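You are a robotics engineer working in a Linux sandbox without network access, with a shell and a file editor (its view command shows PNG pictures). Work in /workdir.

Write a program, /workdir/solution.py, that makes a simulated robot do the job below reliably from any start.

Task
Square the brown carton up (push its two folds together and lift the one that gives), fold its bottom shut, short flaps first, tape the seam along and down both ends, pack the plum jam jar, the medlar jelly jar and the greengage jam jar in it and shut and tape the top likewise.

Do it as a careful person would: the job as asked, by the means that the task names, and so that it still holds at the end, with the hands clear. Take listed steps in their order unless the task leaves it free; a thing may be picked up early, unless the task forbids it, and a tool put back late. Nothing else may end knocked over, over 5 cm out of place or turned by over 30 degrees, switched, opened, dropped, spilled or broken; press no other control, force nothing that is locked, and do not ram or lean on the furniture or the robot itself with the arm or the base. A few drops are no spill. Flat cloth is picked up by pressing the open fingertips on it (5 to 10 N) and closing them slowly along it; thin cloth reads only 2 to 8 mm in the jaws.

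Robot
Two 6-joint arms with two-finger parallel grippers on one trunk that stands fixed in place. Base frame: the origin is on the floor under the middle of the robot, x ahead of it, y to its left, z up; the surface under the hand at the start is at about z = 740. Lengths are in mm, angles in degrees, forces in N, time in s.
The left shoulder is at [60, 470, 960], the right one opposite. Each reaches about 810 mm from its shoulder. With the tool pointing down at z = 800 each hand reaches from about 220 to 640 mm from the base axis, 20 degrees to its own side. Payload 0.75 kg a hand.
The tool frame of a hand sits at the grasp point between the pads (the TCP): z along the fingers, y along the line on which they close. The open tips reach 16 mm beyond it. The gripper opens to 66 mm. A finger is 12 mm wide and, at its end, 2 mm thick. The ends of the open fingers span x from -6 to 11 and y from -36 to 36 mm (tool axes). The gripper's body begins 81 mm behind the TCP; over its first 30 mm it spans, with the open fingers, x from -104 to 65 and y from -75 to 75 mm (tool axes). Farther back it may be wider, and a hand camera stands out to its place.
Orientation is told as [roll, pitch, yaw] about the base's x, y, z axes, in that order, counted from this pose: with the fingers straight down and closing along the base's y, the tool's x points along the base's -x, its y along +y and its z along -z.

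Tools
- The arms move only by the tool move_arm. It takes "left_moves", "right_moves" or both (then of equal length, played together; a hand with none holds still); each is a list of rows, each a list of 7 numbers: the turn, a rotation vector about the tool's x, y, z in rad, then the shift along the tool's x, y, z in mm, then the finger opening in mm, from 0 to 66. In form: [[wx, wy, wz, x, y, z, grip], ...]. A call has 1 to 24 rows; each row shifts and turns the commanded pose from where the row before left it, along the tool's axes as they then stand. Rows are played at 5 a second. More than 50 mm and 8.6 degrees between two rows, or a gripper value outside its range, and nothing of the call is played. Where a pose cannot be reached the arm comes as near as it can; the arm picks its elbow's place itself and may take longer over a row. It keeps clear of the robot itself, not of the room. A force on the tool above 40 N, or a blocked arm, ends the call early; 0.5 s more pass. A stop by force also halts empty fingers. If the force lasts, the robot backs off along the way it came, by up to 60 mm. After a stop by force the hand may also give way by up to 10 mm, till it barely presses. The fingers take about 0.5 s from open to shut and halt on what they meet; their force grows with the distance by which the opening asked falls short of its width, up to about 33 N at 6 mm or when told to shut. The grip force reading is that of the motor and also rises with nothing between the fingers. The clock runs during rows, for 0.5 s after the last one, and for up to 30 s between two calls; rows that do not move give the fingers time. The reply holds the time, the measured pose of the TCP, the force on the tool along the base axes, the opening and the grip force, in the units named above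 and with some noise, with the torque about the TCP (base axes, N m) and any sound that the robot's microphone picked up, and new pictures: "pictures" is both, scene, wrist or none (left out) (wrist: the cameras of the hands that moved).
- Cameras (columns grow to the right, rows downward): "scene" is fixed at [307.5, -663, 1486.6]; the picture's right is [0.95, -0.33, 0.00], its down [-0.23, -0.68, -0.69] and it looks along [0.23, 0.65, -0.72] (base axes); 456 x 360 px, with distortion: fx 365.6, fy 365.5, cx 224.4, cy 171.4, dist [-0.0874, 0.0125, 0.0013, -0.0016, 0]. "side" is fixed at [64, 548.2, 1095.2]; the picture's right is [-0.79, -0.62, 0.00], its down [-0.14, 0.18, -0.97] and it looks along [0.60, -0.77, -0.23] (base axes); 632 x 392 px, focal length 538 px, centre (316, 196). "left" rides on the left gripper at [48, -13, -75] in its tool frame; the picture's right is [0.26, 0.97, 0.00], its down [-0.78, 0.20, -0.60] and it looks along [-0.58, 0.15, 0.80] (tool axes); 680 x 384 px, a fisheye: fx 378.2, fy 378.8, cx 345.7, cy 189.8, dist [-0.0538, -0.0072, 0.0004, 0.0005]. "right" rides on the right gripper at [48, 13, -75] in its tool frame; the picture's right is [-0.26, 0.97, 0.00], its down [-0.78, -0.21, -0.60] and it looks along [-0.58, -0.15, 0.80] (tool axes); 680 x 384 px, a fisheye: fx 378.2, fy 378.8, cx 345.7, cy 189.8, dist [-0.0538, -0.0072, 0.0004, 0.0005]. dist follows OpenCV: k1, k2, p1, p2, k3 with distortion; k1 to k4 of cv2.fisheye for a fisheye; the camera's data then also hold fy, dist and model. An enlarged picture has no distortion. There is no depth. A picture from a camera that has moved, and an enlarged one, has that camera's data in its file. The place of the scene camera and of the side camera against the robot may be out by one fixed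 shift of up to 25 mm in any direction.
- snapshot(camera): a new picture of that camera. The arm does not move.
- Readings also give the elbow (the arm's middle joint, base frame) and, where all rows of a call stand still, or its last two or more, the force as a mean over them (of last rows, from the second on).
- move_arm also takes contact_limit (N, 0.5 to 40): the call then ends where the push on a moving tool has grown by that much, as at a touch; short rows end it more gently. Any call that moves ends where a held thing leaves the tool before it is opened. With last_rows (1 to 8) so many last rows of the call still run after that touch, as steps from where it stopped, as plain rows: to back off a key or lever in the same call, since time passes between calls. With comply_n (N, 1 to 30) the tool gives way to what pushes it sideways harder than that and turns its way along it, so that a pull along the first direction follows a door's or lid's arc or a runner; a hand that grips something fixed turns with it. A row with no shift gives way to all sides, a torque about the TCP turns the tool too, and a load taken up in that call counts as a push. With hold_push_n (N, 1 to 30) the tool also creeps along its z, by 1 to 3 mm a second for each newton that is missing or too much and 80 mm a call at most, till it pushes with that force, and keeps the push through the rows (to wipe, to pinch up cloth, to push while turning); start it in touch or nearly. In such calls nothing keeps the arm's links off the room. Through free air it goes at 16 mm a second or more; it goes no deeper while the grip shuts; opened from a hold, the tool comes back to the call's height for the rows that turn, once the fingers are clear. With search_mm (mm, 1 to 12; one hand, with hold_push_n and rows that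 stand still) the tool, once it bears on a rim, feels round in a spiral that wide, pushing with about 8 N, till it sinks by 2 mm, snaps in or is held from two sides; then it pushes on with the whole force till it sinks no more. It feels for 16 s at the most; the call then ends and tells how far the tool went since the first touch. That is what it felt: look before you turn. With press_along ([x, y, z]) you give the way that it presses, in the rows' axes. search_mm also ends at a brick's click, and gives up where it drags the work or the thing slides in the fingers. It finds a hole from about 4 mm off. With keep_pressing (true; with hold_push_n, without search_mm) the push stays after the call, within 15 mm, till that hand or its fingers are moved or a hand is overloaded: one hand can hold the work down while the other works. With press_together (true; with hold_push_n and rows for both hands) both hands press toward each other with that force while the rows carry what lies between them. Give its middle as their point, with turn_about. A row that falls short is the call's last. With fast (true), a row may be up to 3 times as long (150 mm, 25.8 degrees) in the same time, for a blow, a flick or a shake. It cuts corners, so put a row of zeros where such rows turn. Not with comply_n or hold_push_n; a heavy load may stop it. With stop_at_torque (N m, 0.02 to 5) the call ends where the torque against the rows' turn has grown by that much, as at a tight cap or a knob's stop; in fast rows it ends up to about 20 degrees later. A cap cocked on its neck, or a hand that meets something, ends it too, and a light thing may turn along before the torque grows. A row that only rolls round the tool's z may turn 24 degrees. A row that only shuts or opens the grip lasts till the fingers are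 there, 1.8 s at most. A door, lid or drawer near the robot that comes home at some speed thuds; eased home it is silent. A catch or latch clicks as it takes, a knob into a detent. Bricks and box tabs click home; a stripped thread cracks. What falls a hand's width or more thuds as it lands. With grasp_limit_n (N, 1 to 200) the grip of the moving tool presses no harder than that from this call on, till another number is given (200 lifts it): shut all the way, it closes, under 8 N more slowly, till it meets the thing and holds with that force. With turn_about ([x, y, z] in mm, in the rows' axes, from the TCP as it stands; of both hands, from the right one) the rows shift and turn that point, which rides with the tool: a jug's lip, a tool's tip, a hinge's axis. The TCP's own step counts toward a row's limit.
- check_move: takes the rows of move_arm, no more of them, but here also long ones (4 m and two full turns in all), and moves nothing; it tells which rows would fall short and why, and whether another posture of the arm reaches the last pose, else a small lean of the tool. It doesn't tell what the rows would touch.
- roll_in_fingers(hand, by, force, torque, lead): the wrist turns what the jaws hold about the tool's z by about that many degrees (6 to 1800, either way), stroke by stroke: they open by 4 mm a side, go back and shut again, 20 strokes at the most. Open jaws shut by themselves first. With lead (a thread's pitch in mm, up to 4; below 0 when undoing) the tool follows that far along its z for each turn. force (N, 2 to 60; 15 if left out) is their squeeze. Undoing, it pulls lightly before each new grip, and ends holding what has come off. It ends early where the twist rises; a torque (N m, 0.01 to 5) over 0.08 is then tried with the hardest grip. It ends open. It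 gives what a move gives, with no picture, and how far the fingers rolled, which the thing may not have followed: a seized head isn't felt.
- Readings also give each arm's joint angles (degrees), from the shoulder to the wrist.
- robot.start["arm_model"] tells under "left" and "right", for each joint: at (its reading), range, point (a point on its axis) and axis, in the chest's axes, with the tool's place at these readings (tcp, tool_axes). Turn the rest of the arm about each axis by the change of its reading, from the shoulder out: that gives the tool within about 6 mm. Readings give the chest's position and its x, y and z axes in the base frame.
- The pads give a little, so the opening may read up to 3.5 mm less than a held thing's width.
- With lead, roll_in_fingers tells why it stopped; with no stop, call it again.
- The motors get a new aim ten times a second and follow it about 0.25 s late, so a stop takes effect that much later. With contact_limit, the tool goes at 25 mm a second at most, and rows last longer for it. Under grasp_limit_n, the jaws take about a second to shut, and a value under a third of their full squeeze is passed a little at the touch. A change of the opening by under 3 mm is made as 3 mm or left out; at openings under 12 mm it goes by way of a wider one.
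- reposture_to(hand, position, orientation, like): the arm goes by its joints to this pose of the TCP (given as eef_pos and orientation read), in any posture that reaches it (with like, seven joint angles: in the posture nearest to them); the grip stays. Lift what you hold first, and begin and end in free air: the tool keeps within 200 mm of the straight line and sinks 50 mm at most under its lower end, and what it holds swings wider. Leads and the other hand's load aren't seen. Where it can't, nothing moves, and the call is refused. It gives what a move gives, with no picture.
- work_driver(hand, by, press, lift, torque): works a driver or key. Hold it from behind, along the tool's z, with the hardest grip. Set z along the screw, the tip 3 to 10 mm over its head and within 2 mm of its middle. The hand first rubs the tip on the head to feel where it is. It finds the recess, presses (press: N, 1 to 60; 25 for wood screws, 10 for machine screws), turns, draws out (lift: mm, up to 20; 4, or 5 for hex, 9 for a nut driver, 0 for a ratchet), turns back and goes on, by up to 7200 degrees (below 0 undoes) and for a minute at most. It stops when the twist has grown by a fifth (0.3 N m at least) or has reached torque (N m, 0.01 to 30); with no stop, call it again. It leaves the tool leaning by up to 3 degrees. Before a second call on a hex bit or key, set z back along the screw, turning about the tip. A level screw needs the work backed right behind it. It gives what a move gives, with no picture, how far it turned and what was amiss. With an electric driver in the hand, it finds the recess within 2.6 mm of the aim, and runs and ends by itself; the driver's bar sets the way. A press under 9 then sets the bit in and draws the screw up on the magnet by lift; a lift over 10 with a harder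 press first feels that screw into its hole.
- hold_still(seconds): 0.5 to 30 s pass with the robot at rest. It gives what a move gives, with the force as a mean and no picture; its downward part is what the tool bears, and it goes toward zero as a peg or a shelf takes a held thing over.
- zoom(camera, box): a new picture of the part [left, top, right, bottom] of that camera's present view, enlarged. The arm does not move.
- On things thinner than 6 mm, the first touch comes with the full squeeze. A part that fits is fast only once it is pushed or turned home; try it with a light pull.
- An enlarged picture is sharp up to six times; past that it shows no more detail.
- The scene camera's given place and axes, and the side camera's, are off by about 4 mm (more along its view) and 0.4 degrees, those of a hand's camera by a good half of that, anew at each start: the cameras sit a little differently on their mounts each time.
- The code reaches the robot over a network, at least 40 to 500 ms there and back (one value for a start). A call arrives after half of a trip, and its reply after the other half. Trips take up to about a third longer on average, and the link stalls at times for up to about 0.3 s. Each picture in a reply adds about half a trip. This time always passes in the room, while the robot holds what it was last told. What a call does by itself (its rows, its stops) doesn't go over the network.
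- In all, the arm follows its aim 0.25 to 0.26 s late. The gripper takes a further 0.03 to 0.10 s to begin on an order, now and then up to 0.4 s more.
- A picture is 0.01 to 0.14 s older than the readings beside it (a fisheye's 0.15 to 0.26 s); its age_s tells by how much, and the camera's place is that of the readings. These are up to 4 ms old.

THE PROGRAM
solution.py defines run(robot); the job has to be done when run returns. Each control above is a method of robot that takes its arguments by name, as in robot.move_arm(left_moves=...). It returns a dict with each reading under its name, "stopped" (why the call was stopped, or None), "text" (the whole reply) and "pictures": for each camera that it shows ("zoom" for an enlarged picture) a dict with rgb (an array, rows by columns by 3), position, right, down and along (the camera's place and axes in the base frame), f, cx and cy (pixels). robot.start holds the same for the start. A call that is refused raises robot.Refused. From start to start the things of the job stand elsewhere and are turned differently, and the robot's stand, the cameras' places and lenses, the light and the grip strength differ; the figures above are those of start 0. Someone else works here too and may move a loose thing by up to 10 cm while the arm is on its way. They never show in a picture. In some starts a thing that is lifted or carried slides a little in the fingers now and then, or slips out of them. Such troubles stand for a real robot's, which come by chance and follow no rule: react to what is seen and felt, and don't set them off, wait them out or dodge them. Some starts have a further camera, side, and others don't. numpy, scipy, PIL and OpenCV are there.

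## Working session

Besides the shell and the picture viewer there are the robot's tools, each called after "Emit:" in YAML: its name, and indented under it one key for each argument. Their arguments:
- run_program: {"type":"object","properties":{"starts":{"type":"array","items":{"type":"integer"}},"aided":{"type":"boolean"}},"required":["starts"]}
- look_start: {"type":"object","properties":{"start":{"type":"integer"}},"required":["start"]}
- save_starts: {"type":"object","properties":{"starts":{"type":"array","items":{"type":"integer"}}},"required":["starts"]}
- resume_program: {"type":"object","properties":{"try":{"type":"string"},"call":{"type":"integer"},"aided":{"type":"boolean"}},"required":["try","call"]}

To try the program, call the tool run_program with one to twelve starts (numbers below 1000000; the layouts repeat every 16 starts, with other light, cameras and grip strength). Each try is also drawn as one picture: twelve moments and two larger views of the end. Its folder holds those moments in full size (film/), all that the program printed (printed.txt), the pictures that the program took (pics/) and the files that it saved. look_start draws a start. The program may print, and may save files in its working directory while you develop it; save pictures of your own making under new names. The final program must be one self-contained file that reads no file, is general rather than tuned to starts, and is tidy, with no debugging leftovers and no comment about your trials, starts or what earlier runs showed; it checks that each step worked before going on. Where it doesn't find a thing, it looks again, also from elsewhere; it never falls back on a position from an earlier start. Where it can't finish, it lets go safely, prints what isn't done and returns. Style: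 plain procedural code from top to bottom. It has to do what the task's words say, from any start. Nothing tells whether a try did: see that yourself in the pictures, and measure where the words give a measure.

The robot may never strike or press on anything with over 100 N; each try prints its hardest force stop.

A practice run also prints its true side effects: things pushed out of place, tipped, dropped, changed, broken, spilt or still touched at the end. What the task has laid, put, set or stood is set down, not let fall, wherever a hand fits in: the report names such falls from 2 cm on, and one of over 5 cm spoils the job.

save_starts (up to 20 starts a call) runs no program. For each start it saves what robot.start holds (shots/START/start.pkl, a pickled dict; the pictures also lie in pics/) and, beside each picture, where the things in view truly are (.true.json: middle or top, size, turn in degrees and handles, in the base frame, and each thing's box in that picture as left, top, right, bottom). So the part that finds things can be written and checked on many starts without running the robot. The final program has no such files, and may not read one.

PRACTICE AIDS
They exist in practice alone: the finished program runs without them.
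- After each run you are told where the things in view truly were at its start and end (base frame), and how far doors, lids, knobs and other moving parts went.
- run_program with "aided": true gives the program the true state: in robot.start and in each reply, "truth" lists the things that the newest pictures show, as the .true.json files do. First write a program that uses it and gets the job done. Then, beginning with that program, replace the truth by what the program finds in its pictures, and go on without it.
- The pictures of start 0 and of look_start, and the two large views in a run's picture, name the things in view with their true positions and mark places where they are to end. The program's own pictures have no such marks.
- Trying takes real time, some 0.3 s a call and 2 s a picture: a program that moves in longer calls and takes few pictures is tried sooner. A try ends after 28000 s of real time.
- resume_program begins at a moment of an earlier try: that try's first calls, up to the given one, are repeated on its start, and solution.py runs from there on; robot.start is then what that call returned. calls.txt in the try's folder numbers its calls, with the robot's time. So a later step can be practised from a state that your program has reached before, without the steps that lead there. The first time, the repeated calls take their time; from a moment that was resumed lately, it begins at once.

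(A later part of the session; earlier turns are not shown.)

```bash
cd /workdir; ls runs | tail -20; wc -l runs/072_start0/log.txt runs/073_start23/log.txt; cat dev/z1.py; wc -l src/*.py
```

```text
068_start0
069_start9
070_start0
070_start13
070_start17
070_start20
070_start23
070_start27
070_start6
070_start9
071_start0
071_start13
071_start17
071_start20
071_start23
071_start27
071_start6
071_start9
072_start0
073_start23
  13 runs/072_start0/log.txt
 107 runs/073_start23/log.txt
 120 total
def flip():
    locate_gun(); home=S.gun_home
    D.side=-1; carry_gun_home()
    for b,e,d in((150,72,320),(200,72,420),(110,72,480)): face('right',gun_middle(S.gun),b,e,d); look('right')
    t=D.last.get('red tape gun'); note(t)
    if not D.fake:
        c,h=np.array(t['centre']),np.array(t['handles'][0]); side=1 if t['tilt']<90 else -1
        put_gun(gun_at(c[0]-4,c[1],azimuth(c-h)-side*10.3,side))
    D.side=1; carry_gun_home(); locate_gun()
def corner():
    D.dense=True
    for k in range(3):
        S.tries=0
        try: tape_seam()
        except Trouble as e: note('TROUBLE',str(e)); back_off(); survey()
  202 src/a_base.py
  318 src/b_motion.py
  417 src/c_vision.py
  107 src/d_looking.py
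   89 src/d_start.py
  206 src/d_up.py
  133 src/e_box.py
  111 src/f_flaps.py
  229 src/g_jars.py
  359 src/h_tape.py
   69 src/i_job.py
 2240 total
```

```bash
cd /workdir; cat src/h_tape.py
```

```text
# ---------------------------------------------------------------- the tape gun

GUN_WEIGHT, ROLLER = 4.7, 12.0
GUN_EASE = 17  # An easy grip lets the gun droop all the way.
GUN_BALLS = np.array([(-104 + u, 57 + v, 0, 40) for u in (-20, 20) for v in (-20, 20)] + [
    (0, 5, 14, 20), (0, 5, -12, 20), (-35, 20, 0, 28), (-150, 0, -18, 14)] + [(u, 32, 0, 19) for u in (-180, -215, -250, -280)], float)

# Taken from above, the gun droops in the fingers till its handle's tail rests under the gripper's body.
# In the gun's frame: the fingertips as they take it and as they hold it, and the point that it turns about.
GUN_TAKEN, GUN_HELD, GUN_PIVOT, DROOP = vec(-181, 32, -25), vec(-180, 33, -23), vec(-189, 32, -12), 45
GUN_AXES = tool_axes(X * sin(DROOP) - Z * cos(DROOP), X).T
GUN_SWINGS = (0, -3, 3, -6, 6, -9, 9, -12, 12)  # Turns that may keep the wrist off its limit.
GUN_VEER = (5, -3)  # Makes up for how the gun's weight bends the hand, with the gun low and upright.
SQUINT = vec(1, 2, 2, 1, 0, 0)  # So much of the seat that the camera sees at first is put down to its mount.
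ODD_SEATS = [vec(-4 - .6 * slide, 0, 2 + slide, 0, rise, 0) for slide in (0, 12, 24) for rise in (5, 20, 35)]


def gun_at(x, y, yaw, side=1):
    """The pose of the gun as it lies with its middle at a place, on its plate (side 1) or on its roll (side -1)."""
    axes = turn(Z * yaw) @ turn(X * 90 * (1 - side)) @ turn(Y * 2 * (1 - side))
    return vec(x, y, TABLE + 28.5 + 1.5 * side) - axes @ GUN_MIDDLE, axes


def put_gun(pose):
    S.gun, S.things["gun"] = pose, [(gun_middle(pose), pose[1], vec(154, 63, 29))]


def twist_of(axes, push):
    """How a press with the roller and the gun's own weight turn it in the soft pads, in tool axes."""
    torque = np.cross(axes @ S.point["right"], -push) + np.cross(axes @ S.load["right"][:, :3].mean(0), -Z * GUN_WEIGHT)
    twist = 18 * torque @ axes[:, 2] / 1000
    return turn(vec(0, .8 * max(twist - 4, 0), twist))


def held_gun(x, twist):
    """The gun's pose in tool axes, if it is shifted and turned by x from its usual seat and twisted."""
    axes = twist @ turn(x[3:]) @ GUN_AXES
    return GUN_AXES @ (GUN_PIVOT - GUN_HELD) + x[:3] - axes @ GUN_PIVOT, axes


def seat_gun(x):
    S.seat, (roller, axes) = x, held_gun(x, np.eye(3))
    S.point["right"], S.load["right"], S.weight["right"] = roller, carried(GUN_BALLS, (roller, axes)), GUN_WEIGHT


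def see_gun():
    """Finds in the right hand's own picture how the gun sits in its fingers."""
    view = look("right")
    view.clear[:] = 1
    p, R = where("right")
    twist = twist_of(R, S.push["right"])

    def fit(seat):
        def model(view, x):
            roller, axes = held_gun(seat + x, twist)
            return view, solids((p + R @ roller, R @ axes), GUN_PARTS)

        x, _, share = fit_outline([view], model, vec(3, 1.5, 3, 3.5, 3.5, 8), (24, 16, 10, 6, 4, 2.5, 1.5, 1.5))
        return seat + x, share

    seat, share = fit((S.seat + S.squint) * vec(1, 1, 1, 1, 1, 0))
    if share < .8:
        seat, share = max((seat, share + .08), *map(fit, ODD_SEATS), key=lambda found: found[1])
    note("   seat", seat, share, S.reply["right_grip_force"])  #D
    if share > .6:
        seat_gun(seat - S.squint)
    if share <= .6 or abs(GUN_AXES[:, 2] @ S.seat[:3]) > 16:
        raise Trouble("the tape gun does not sit in the fingers as it should")


def roller_at(s, height, pitch, press=0, down=0):
    """The right hand's waypoint for the roller at s along the seam and at a height over the flaps.

    pitch is how steeply the gun points down; the roller presses along the seam and downward.
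    """
    along, left = seam()
    nose, push = along * cos(pitch) - Z * sin(pitch), along * press - Z * down
    gun = np.column_stack([nose, np.cross(nose, left), -left])
    roller, axes = held_gun(S.seat, twist_of(gun @ GUN_AXES.T, push))
    R = gun @ axes.T
    spot = S.box.middle + along * s + Z * (HALF_HEIGHT + height) + left * np.interp(pitch, (25, 90), GUN_VEER)
    return goal("right", (spot - R @ roller, R), None, push)


def roll(*steps, pressing=None, times=1):
    """Rolls along steps of roller_at; then trims the orders, except in the direction of pressing."""
    glide(*[roller_at(*step) for step in steps], speed=4, spin=2.5)
    for _ in range(times if pressing is not None else 0):
        if correct("right", 2.5, .6, pressing) > 1.5 and times > 1:
            glide(goal("right"), goal("right"))
    note(steps[-1], "lag", np.round(np.array([seam()[0], Z, -seam()[1]]) @ lag("right")))  #D
    roller_truth()  #D


def fit_gun(views, place, yaw):
    def model(view, x):
        return view, solids(gun_at(*vec(*place[:2], yaw) + x), GUN_PARTS + [GUN_HUB])

    x, _, share = fit_outline(views, model, vec(8, 8, 3), (16, 10, 6, 4, 2.5, 1.5))
    note("gun", vec(*place[:2], yaw) + x, x, share, D.last.get("red tape gun", {}).get("centre"), D.last.get("red tape gun", {}).get("yaw"))  #D
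    return gun_at(*vec(*place[:2], yaw) + x), share


def gun_middle(pose):
    return pose[0] + pose[1] @ GUN_MIDDLE


def locate_gun():
    """Finds the gun where it was left, or else farther and farther round about."""
    views, thought = [], gun_middle(S.gun)
    for target, bearing, distance, reach in ((thought, 150, 320, 130), (thought, 200, 420, 200), (thought, 110, 480, 300),
                                             (vec(450, -450, TABLE), 200, 480, 400), (vec(500, -200, TABLE), -90, 480, 400)):
        face("right", target, bearing, 72, distance)
        views.append(look("right"))
        place, yaw, score = search(views, GUN_MARKS, target, reach, range(0, 360, 4))
        pose, share = fit_gun(views, place, yaw)
        if score > .3 and share > .6:
            if S.gun_home is None or norm(gun_middle(pose) - thought) > 40 and not S.gun_astray:
                S.gun_home = pose
            put_gun(pose)
            return
    raise Trouble("the tape gun is not to be seen")


def gun_grasp(swing):
    return S.gun[0] + S.gun[1] @ GUN_TAKEN, S.gun[1] @ tool_axes(-Z, heading(swing))


def fetch_gun():
    locate_gun()
    swing, (_, q) = first_that_works(
        lambda swing: posture("right", [[moved(gun_grasp(swing), Z * 90), gun_grasp(swing)]], 44, but=["gun"], spare=4), GUN_SWINGS)
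    travel("right", q, 44)
    seen, share = fit_gun([look("right")], gun_middle(S.gun), azimuth(S.gun[1][:, 0]))
    if (share < .6 or norm(gun_middle(seen) - gun_middle(S.gun)) > 12) and S.tries < 2:
        raise Trouble("the tape gun is not where it was")
    pose = gun_grasp(swing)
    go("right", moved(pose, Z * 55))
    settle("right")
    go("right", pose, speed=10)
    settle("right")
    take_hold("right", "tape gun", GUN_EASE)
    del S.things["gun"]
    S.gun_astray, S.squint = True, np.zeros(6)
    S.weight["right"], S.load["right"] = GUN_WEIGHT / 2, NOWHERE
    go("right", moved(pose, Z * 200), speed=8)
    seat_gun(S.squint)
    grip("right", 0, grasp_limit_n=FULL_GRIP)
    see_gun()
    if S.seat[4] > 5:
        grip("right", 0, grasp_limit_n=GUN_EASE * .7)
        wait(1)
        grip("right", 0, grasp_limit_n=FULL_GRIP)
        see_gun()
    S.squint = np.clip(S.seat, -SQUINT, SQUINT)
    seat_gun(S.seat - S.squint)


def return_gun():
    """Sets the gun's nose down first and lowers its handle."""
    middle, (roller, axes) = gun_middle(S.gun_home), held_gun(S.seat * vec(1, 0, 1, 0, 1, 0), np.eye(3))
    held, hanging = -roller @ axes, DROOP - S.seat[4]

    def pose(swing, droop, height=0):
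        axes, edge = turn(Z * swing) @ S.gun_home[1], vec(8, 0, -28)
        return (middle + axes @ (edge - GUN_MIDDLE + Z * height) + turn(axes[:, 1] * droop) @ axes @ (held - edge),
                axes @ tool_axes(-Z, X))

    swing, (_, q) = first_that_works(
        lambda swing: posture("right", [[pose(swing, hanging, 50), pose(swing, 20), pose(swing, 0)]], 18, spare=4), GUN_SWINGS)
    travel("right", q, pace=.6)
    settle("right")
    go("right", pose(swing, hanging), speed=8)
    S.weight["right"] = GUN_WEIGHT / 2
    go("right", pose(swing, hanging * 2 / 3), pose(swing, hanging / 3), speed=8)
    S.weight["right"] = 0
    go("right", pose(swing, 0, -1), speed=8)
    settle("right")
    let_go("right", 44)
    shift("right", Z * 100)
    axes = turn(Z * swing) @ S.gun_home[1]
    put_gun((middle - axes @ GUN_MIDDLE, axes))
    S.gun_astray = False


def tail_pose(gun, side, lean=0, droop=0):
    """The fingertips round the tail of a gun that is tipped up on its nose by droop. side is that of the hand's camera."""
    nose, across = unit(level(gun[1][:, 0])), unit(level(gun[1][:, 1]))
    pivot = level(gun[0] + gun[1] @ vec(8, 32, 0)) + Z * TABLE + turn(np.cross(Z, nose) * droop) @ (Z * 22 - nose * 281)
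    axes = turn(np.cross(nose, Z) * (lean + droop * .6)) @ tool_axes(-Z, np.cross(across, Z) * side)
    return pivot + axes[:, 2] * 13, axes


def carry_gun_home():
    """Lifts the gun by its tail till it hangs, whichever side lay up, and lays it down in its place."""
    def plan(choice):
        side, lean, swing = choice
        grasp, home = tail_pose(S.gun, side, lean), gun_at(*gun_middle(S.gun_home)[:2], azimuth(S.gun_home[1][:, 0]) + swing, D.side)
        out = level(grasp[0] - SHOULDER["right"])
        hang = level(SHOULDER["right"]) + unit(out) * np.clip(norm(out), 300, 440) + Z * (TABLE + 310), tail_pose(S.gun, side)[1]
        down = [moved(tail_pose(home, side, 0, 90), Z * 35)] + [tail_pose(home, side, 0, droop) for droop in range(90, -1, -10)]
        return (posture("right", [[moved(grasp, Z * 90), grasp, hang]], 44, but=["gun"], least=0, spare=4)[1], grasp, hang,
                posture("right", [down], 22, but=["gun"], least=0, spare=4)[1], down, home)

    rest("left")
    choices = [(side, lean, swing) for lean in (0, 20, -20, 40, -40) for side in (1, -1) for swing in (0, 15, -15)]
    _, (first, grasp, hang, second, down, home) = first_that_works(plan, choices)
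    travel("right", first, 44)
    go("right", moved(grasp, Z * 50))
    settle("right")
    go("right", grasp, speed=10)
    settle("right")
    take_hold("right", "tape gun", GUN_EASE)
    del S.things["gun"]
    S.weight["right"], S.load["right"], S.hanging = GUN_WEIGHT, NOWHERE, True
    go("right", moved(grasp, Z * 100), hang, speed=10)
    truth("hang"); note(D.T.get("red tape gun"), width("right"))  #D
    S.load["right"] = np.array([(0, 0, z, radius) for z, radius in ((50, 20), (100, 20), (155, 75), (230, 45))], float)
    travel("right", second, pace=.5)
    settle("right")
    truth("hang"); note(D.T.get("red tape gun"), width("right"))  #D
    go("right", down[1], speed=6)
    S.weight["right"] = 0
    go("right", *down[2:], speed=10)
    settle("right")
    let_go("right", 44)
    shift("right", Z * 100)
    put_gun(home)


def stow_gun():
    """Sees to it that the gun lies where it was found."""
    for _ in range(3):
        S.gun_astray = True
        locate_gun()
        if norm(gun_middle(S.gun) - gun_middle(S.gun_home)) < 30 and norm(turn_of(S.gun[1] @ S.gun_home[1].T)) < 20:
            return
        fetch_gun()
        return_gun()
    raise Trouble("the tape gun does not lie in its place")


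def lift_left():
    slacken("left")
    p, R = aimed("left")
    glide(goal("left", (p + Z * 8, R), None, STILL), goal("left", (p + Z * 50 - R[:, 2] * 25, R)))


def hold_long_flaps():
    """The left fingertips press both long flaps shut near the robot's end of the seam."""
    along, left = seam()
    spot = S.box.middle + Z * HALF_HEIGHT - along * 55
    choices = [leaning(-along, 35, camera) for camera in (along, -along)]
    number, q = posture("left", [[(spot + Z * z, axes) for z in (80, 0)] for axes in choices], but=["carton"])
    travel("left", q, 46)
    recheck("left")
    go("left", (spot + Z * 48, choices[number]))
    settle("left")
    glide(*[goal("left", (spot + Z * z, choices[number]), opening, -Z * push)
            for z, opening, push in ((22, 46, 10), (10, 34, 14), (1, 24, 17))], speed=4)
    settle("left", most=5)
    truth("held")  #D
    set_flaps(90, left, -left)


def hold_carton():
    """The left fingertips press the carton on the table, beside the seam."""
    along, left = seam()
    pose = S.box.middle + Z * HALF_HEIGHT + along * 30 + left * 50, leaning(Y, 40, -Y)
    travel("left", posture("left", [[moved(pose, Z * 60), pose]], 0, but=["carton"])[1], 0)
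    go("left", moved(pose, Z * 8))
    glide(goal("left", pose, None, -Z * 16), speed=3)


def lay_tape():
    """Rolls up the far wall, along the seam and down the near wall, and tips the gun to cut."""
    along, left = seam()
    wall = LENGTH / 2 + CARD + ROLLER
    way = [(135, 0, 90), (wall, -45, 90), (wall, 12, 90), (20, 12, 85), (-60, 12, 60), (-wall, 12, 30), (-wall, -48, 32), (-wall - 8, -48, 70)]
    travel("right", posture("right", [[roller_at(*step)["right"][0] for step in way]], 18, but=["carton"])[1], pace=.6)
    see_gun()
    hold_long_flaps()
    roll((wall + 9, -45, 90), pressing=STILL, times=2)
    roll((wall, -45, 90, -1), (wall, -45, 90, -5), pressing=along, times=2)
    roll((wall, -25, 90, -5, -1), pressing=along)
    roll((wall, -6, 90, -3, -1.5), pressing=along)
    slacken("right")
    roll((113, 3, 90, -2.5, -1.5), (106, 10, 90, -2.5, -1.5), (101, 13, 90, -2.5, -1), (92, 13, 90, -2))
    roll((84, ROLLER, 90, -1.5, 4), pressing=Z)
    see_gun()
    roll((8, ROLLER, 89, -1.5, 4), pressing=Z)
    lift_left()
    hold_carton()
    roll((-40, ROLLER, 65, -1.5, 3), pressing=Z)
    see_gun()
    roll((-80, ROLLER, 48, -1.5, 3), pressing=Z)
    slacken("right")
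    roll((-96, 13, 40, -2.5), (-112, 12, 30, -2.5))
    for height in (-20, -27, -34):
        roll((-120, 4, 25, -1, 1), (-120, height, 25, 0, 1))
        see_gun()
        roll((-wall, height, 25, 5), pressing=along, times=2)
        if lag("right") @ along < 12:
            break
        slacken("right")
        roll((-100, 14, 25), (-122, 14, 25))
    else:
        raise Trouble("the roller does not stay on the near wall")
    see_gun()
    roll((-wall, -17, 25, 6), pressing=along, times=2)
    for height, pitch in ((-25, 25), (-36, 26), (-48, 29)):
        roll((-wall, height, pitch, 5.5, 1), pressing=along)
        see_gun()
    roll(*[(-wall - max(0, 24.5 * sin(pitch) - 11.5 * cos(pitch) - ROLLER), -48, pitch, 3) for pitch in (40, 52, 60, 70)])
    slacken("right")
    roll((-150, -48, 70), (-150, 30, 60))
    lift_left()


def tape_shows(hand, points, bearings, elevation):
    """Whether the carton is warmer in colour at all the points than to both sides of them."""
    left, taped = seam()[1], np.zeros(len(points), bool)
    for bearing in bearings:
        face(hand, points[~taped][:7].mean(0), bearing, elevation, 270)
        view = look(hand)
        uv = project(view, points + vec(-42, -10, 10, 42)[:, None, None] * left)
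        warmth, clear = sample(view.warmth, uv), sample(view.clear, uv).min(0) > .99
        contrast = warmth[1:3].min(0) - warmth[::3].max(0)
        note("tape", np.round(contrast * 100 * clear))  #D
        taped |= clear & (contrast > .12)
        if taped.all():
            return True
    return False


def is_taped():
    along, left = seam()
    top, down = S.box.middle + Z * HALF_HEIGHT, row(-Z * 10, -Z * 38, 8)
    bearing, end = azimuth(along), along * (LENGTH / 2 + CARD)
    rest("right")
    so_far = (tape_shows("left", top - end + down, bearing + vec(150, 175), 40)
              and tape_shows("left", top + row(-along * 90, along * 90, 13), bearing + vec(160, 160, 115, 90), 75))
    rest("left")
    return so_far and tape_shows("right", top + end + down, bearing + vec(-40, -15), 50)


def tape_seam():
    along, left = seam()
    if not (S.tries and is_taped()):
        stand_at(work_place(), WORK_BEARING, upper_end(S.box))
        fetch_gun()
        lay_tape()
        return_gun()
        survey()
        if not is_taped():
            raise Trouble("the tape does not cover the seam and both ends")
    set_flaps(90, along, -along, left, -left)
```

```bash
cd /workdir; cat runs/072_start0/log.txt | cut -c1-400; echo; cat runs/073_start23/log.txt | cut -c1-220
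```

```text
gun (537 -488 10.6) (-2.7 0.12 -1.4) 1 (539 -491 769) 10
hold tape gun 22 (-0.72 -0.71 -0.76)
hang C (502 -188 746) yaw -86 up (57 4 -0) sq 2  L (-2 0 4) (0 -1 0) 66 R (0 -1 1) (2 -0 -6) 22
name:red tape gun centre:(437 -509 926) size:(307 125 58) yaw:6 tilt:82 foot_top_z:(769 1082) handles:((428 -528 1019)) 22
hang C (502 -188 746) yaw -86 up (57 4 0) sq 2  L (-2 0 4) (1 -0 1) 66 R (0 -2 -2) (2 -0 -2) 22
name:red tape gun centre:(738 -452 918) size:(307 125 58) yaw:10 tilt:107 foot_top_z:(763 1073) handles:((708 -440 1008)) 22
name:red tape gun centre:(538 -483 767) size:(307 125 58) yaw:10 tilt:176 foot_top_z:(728 807) handles:((443 -483 761))
hold tape gun 22 (2.7 -0.16 0.88)
hang C (502 -188 746) yaw -86 up (57 4 0) sq 2  L (-3 1 5) (-0 -1 -0) 66 R (2 2 3) (2 1 -7) 22
name:red tape gun centre:(429 -499 927) size:(307 125 58) yaw:9 tilt:100 foot_top_z:(770 1083) handles:((410 -485 1019)) 22
hang C (502 -188 746) yaw -86 up (57 4 0) sq 2  L (-3 1 5) (0 -0 -0) 66 R (-0 -1 -1) (0 1 -6) 22
name:red tape gun centre:(741 -453 920) size:(307 125 58) yaw:9 tilt:77 foot_top_z:(764 1077) handles:((723 -474 1012)) 22
gun (538 -487 11.4) (-3.7 0.98 -0.56) 1 (540 -490 769) 11

gun (479 -607 1.5) (-1.3 -2.9 1.5) 1 (483 -606 769) 2
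gun (479 -609 1.1) (0.65 -2.5 -0.38) 1 (483 -606 769) 2
hold tape gun 22 (0.32 0.52 0.16)
   seat (-2.8 -0.53 0.3 0.62 -2.4 0.97) 0.87 21
   seat (-0.57 -0.92 5.5 -0.51 -4 1.1) 0.87 21
recheck hold_long_flaps 0.89 4.9
held C (352 -121 859) yaw -27 up (0 0 -57) sq 90 lb:90 bb:90 fb:90 rb:90 bt:-4 ft:7 L (-3 -2 1) (-3 4 19) 25 R (-0 4 4) (-2 -1 -5) 22
(124 -45 90) lag (-3 -1 -1)
   TRUE roller (126 -46 -13) e 88 axis (-0.41 -2) model err (-6 1 17) box (1 1 3) 0.57
(116 -45 90 -5) lag (-1 -0 0)
   TRUE roller (117 -47 -11) e 89 axis (-6.1 -0.99) model err (-3 2 15) box (0 1 3) 0.51
(116 -25 90 -5 -1) lag (0 0 1)
   TRUE roller (116 -26 -11) e 89 axis (-7.7 -0.99) model err (-1 1 17) box (0 1 3) 0.51
(116 -6 90 -3 -1.5) lag (-4 4 -2)
   TRUE roller (119 -4 -16) e 87 axis (-6.1 -2) model err (-13 3 16) box (0 1 3) 0.51
(92 13 90 -2) lag (2 1 -3)
   TRUE roller (108 9 -17) e 85 axis (-4.3 -2) model err (-15 5 17) box (0 1 3) 0.5
(84 12 90 -1.5 4) lag (6 -7 0)
   TRUE roller (115 0 -4) e 82 axis (2.6 -0) model err (-21 4 12) box (0 1 3) 0.51
   seat (0.99 -0.73 8.3 2.5 -4.9 -3.9) 0.88 21
(8 12 89 -1.5 4) lag (-8 -3 -3)
   TRUE roller (-34 16 17) e 99 axis (0.88 5.9) model err (29 -7 -19) box (1 1 3) 0.53
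(-40 12 65 -1.5 3) lag (0 8 -0)
   seat (5.9 -0.67 9.9 -1.7 2.7 1.9) 0.88 19.8
(-80 12 48 -1.5 3) lag (1 -2 2)
(-112 12 30 -2.5) lag (-8 -1 0)
(-120 -20 25 0 1) lag (-2 -1 1)
   seat (7.4 -0.72 9.3 -0.21 4.3 -1.8) 0.91 19.7
(-116 -20 25 5) lag (4 -2 -0)
   seat (8 -0.11 9.1 0.67 4 4) 0.98 22
(-116 -17 25 6) lag (1 1 -0)
(-116 -25 25 5.5 1) lag (3 4 0)
   seat (9 0.91 7.5 0.93 0.27 13.3) 0.93 20
(-116 -36 26 5.5 1) lag (-2 1 1)
   seat (9.4 1.4 8.1 0.46 -1.1 12.4) 0.95 21
(-116 -48 29 5.5 1) lag (-6 -1 2)
   seat (9.6 2 8.4 0.17 -1.6 12.2) 0.95 21
(-123 -48 70 3) lag (-8 1 -3)
(-150 30 60) lag (-1 -0 -0)
survey 0.83 C (354 -123 857) yaw -25 up (-0 -0 -57) sq 90 fb:88 bb:86 lb:86 rb:89
  is C (356 -121 859) yaw -24 up (0 0 -57) sq 90 lb:90 bb:90 fb:90 rb:90
tape (102 102 105 105 106 105 108 75)
tape (79 80 80 78 76 77 47 -6 -5 -4 -0 -0 -0)
tape (-0 -0 -0 0 0 0 52 -5 -5 -4 -4 -3 71)
tape (-0 0 0 0 53 61 55 -7 -8 -6 -6 -5 69)
tape (-0 -0 -0 -6 15 37 45 -4 -5 -7 -5 -6 83)
TROUBLE the tape does not cover the seam and both ends
survey 0.89 C (354 -124 858) yaw -24 up (-0 0 -57) sq 89 fb:85 bb:82 lb:86 rb:88
  is C (356 -121 859) yaw -24 up (0 0 -57) sq 90 lb:90 bb:90 fb:90 rb:90
recheck carry_box 0.93 2
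carried C (362 -106 859) yaw -27 up (0 -0 -57) sq 90 lb:90 bb:90 fb:90 rb:90 bt:3 ft:-4 L (-0 -0 3) (-2 15 4) 66 R (1 -0 3) (-8 -14 8) 66
survey 0.91 C (362 -108 857) yaw -27 up (-1 -0 -57) sq 89 fb:87 bb:82 lb:86 rb:87
  is C (363 -105 859) yaw -27 up (-0 0 -57) sq 90 lb:90 bb:90 fb:90 rb:90
gun (485 -604 1.5) (-1.6 -5 1.5) 1 (489 -602 769) 2
gun (486 -605 1.1) (0.51 -1.2 -0.41) 1 (489 -602 769) 2
hold tape gun 22 (0.32 -0.07 -0.57)
   seat (-3.1 -0.64 0.24 0.54 -2.4 0.81) 0.87 21
posture right -56 0 (23 14 74 32 60 -47)
   seat (-2.7 -2.1 -0.98 1.3 -2 1.5) 0.85 21
recheck hold_long_flaps 1 2.8
held C (362 -110 859) yaw -27 up (-0 -0 -57) sq 90 lb:90 bb:90 fb:90 rb:90 L (-4 -1 2) (-8 9 19) 24 R (4 3 4) (-2 -1 -4) 22
(124 -45 90) lag (-0 -1 -1)
   TRUE roller (123 -44 -7) e 89 axis (2.1 -1) model err (1 -3 9) box (1 2 2) 0.1
(116 -45 90 -5) lag (1 -1 1)
   TRUE roller (117 -45 1) e 89 axis (-0.29 1) model err (-0 -0 4) box (1 2 2) 0.09
(116 -25 90 -5 -1) lag (2 1 1)
   TRUE roller (115 -23 -0) e 89 axis (-1.8 1) model err (3 -2 5) box (1 2 2) 0.13
(116 -6 90 -3 -1.5) lag (1 1 -1)
   TRUE roller (116 -4 -3) e 89 axis (1.5 -0.01) model err (-5 0 3) box (1 2 2) 0.13
(92 13 90 -2) lag (-7 -0 -6)
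   TRUE roller (70 15 -8) e 94 axis (0.17 -0) model err (11 -2 5) box (1 2 2) 0.11
(84 12 90 -1.5 4) lag (-7 3 -5)
   TRUE roller (69 14 -5) e 92 axis (2 -0.01) model err (4 1 2) box (1 2 2) 0.06
   seat (0.61 -1.6 -0.94 -0.04 -1.4 2.6) 0.82 21
(8 12 89 -1.5 4) lag (2 1 -0)
   TRUE roller (9 14 -5) e 88 axis (0.29 -0) model err (1 -1 7) box (1 2 2) 0
posture left 23 0 (47 39 55 -147 -56 -52)
(-40 12 65 -1.5 3) lag (0 3 -1)
   seat (0.37 -0.71 -0.03 -0.38 -0.61 3.9) 0.89 21
(-80 12 48 -1.5 3) lag (0 0 0)
(-112 12 30 -2.5) lag (-8 -1 2)
(-120 -20 25 0 1) lag (-3 -2 0)
   seat (0.37 -0.72 0.63 0.58 -0.92 -0.71) 0.85 22
(-116 -20 25 5) lag (3 -1 -1)
   seat (0.59 -1.2 0.7 0.14 0.08 1.3) 0.86 21
(-116 -17 25 6) lag (3 0 -1)
(-116 -25 25 5.5 1) lag (5 5 -0)
   seat (0.93 -0.96 1.4 0.01 1.9 7.9) 0.87 21
(-116 -36 26 5.5 1) lag (1 -2 -0)
   seat (0.92 -0.8 1.8 0.82 3.2 8.6) 0.88 21
(-116 -48 29 5.5 1) lag (-4 -1 1)
   seat (0.33 -0.78 1.6 0.99 3.9 8.9) 0.84 21
(-123 -48 70 3) lag (-3 4 -1)
(-150 30 60) lag (-0 -2 -0)
survey 0.92 C (363 -112 857) yaw -27 up (-0 0 -57) sq 89 fb:90 bb:84 lb:86 rb:87
  is C (364 -108 859) yaw -27 up (-0 -0 -57) sq 90 lb:90 bb:90 fb:90 rb:90
tape (112 112 107 104 104 104 103 104)
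tape (80 80 82 79 79 76 75 75 77 76 81 80 82)
tape (43 43 42 38 39 37 36 37)
gun (486 -607 2.7) (-1.2 -0.41 2.7) 1 (491 -607 769) 3
gun (487 -610 2.3) (1.8 -2.6 -0.41) 1 (491 -607 769) 3
hold tape gun 22 (0.49 -0.57 0.42)
   seat (-3 -0.59 0.53 0.54 -2.6 1) 0.87 20
STOP stopped in row 12 (right hand): the held thing left the tool; the commanded pose is now the measured one
TROUBLE the tape gun has slipped out of the fingers
survey 0.95 C (362 -111 858) yaw -27 up (-0 0 -57) sq 89 fb:82 bb:83 lb:90 rb:90
  is C (364 -108 859) yaw -27 up (0 -0 -57) sq 90 lb:90 bb:90 fb:90 rb:90
```

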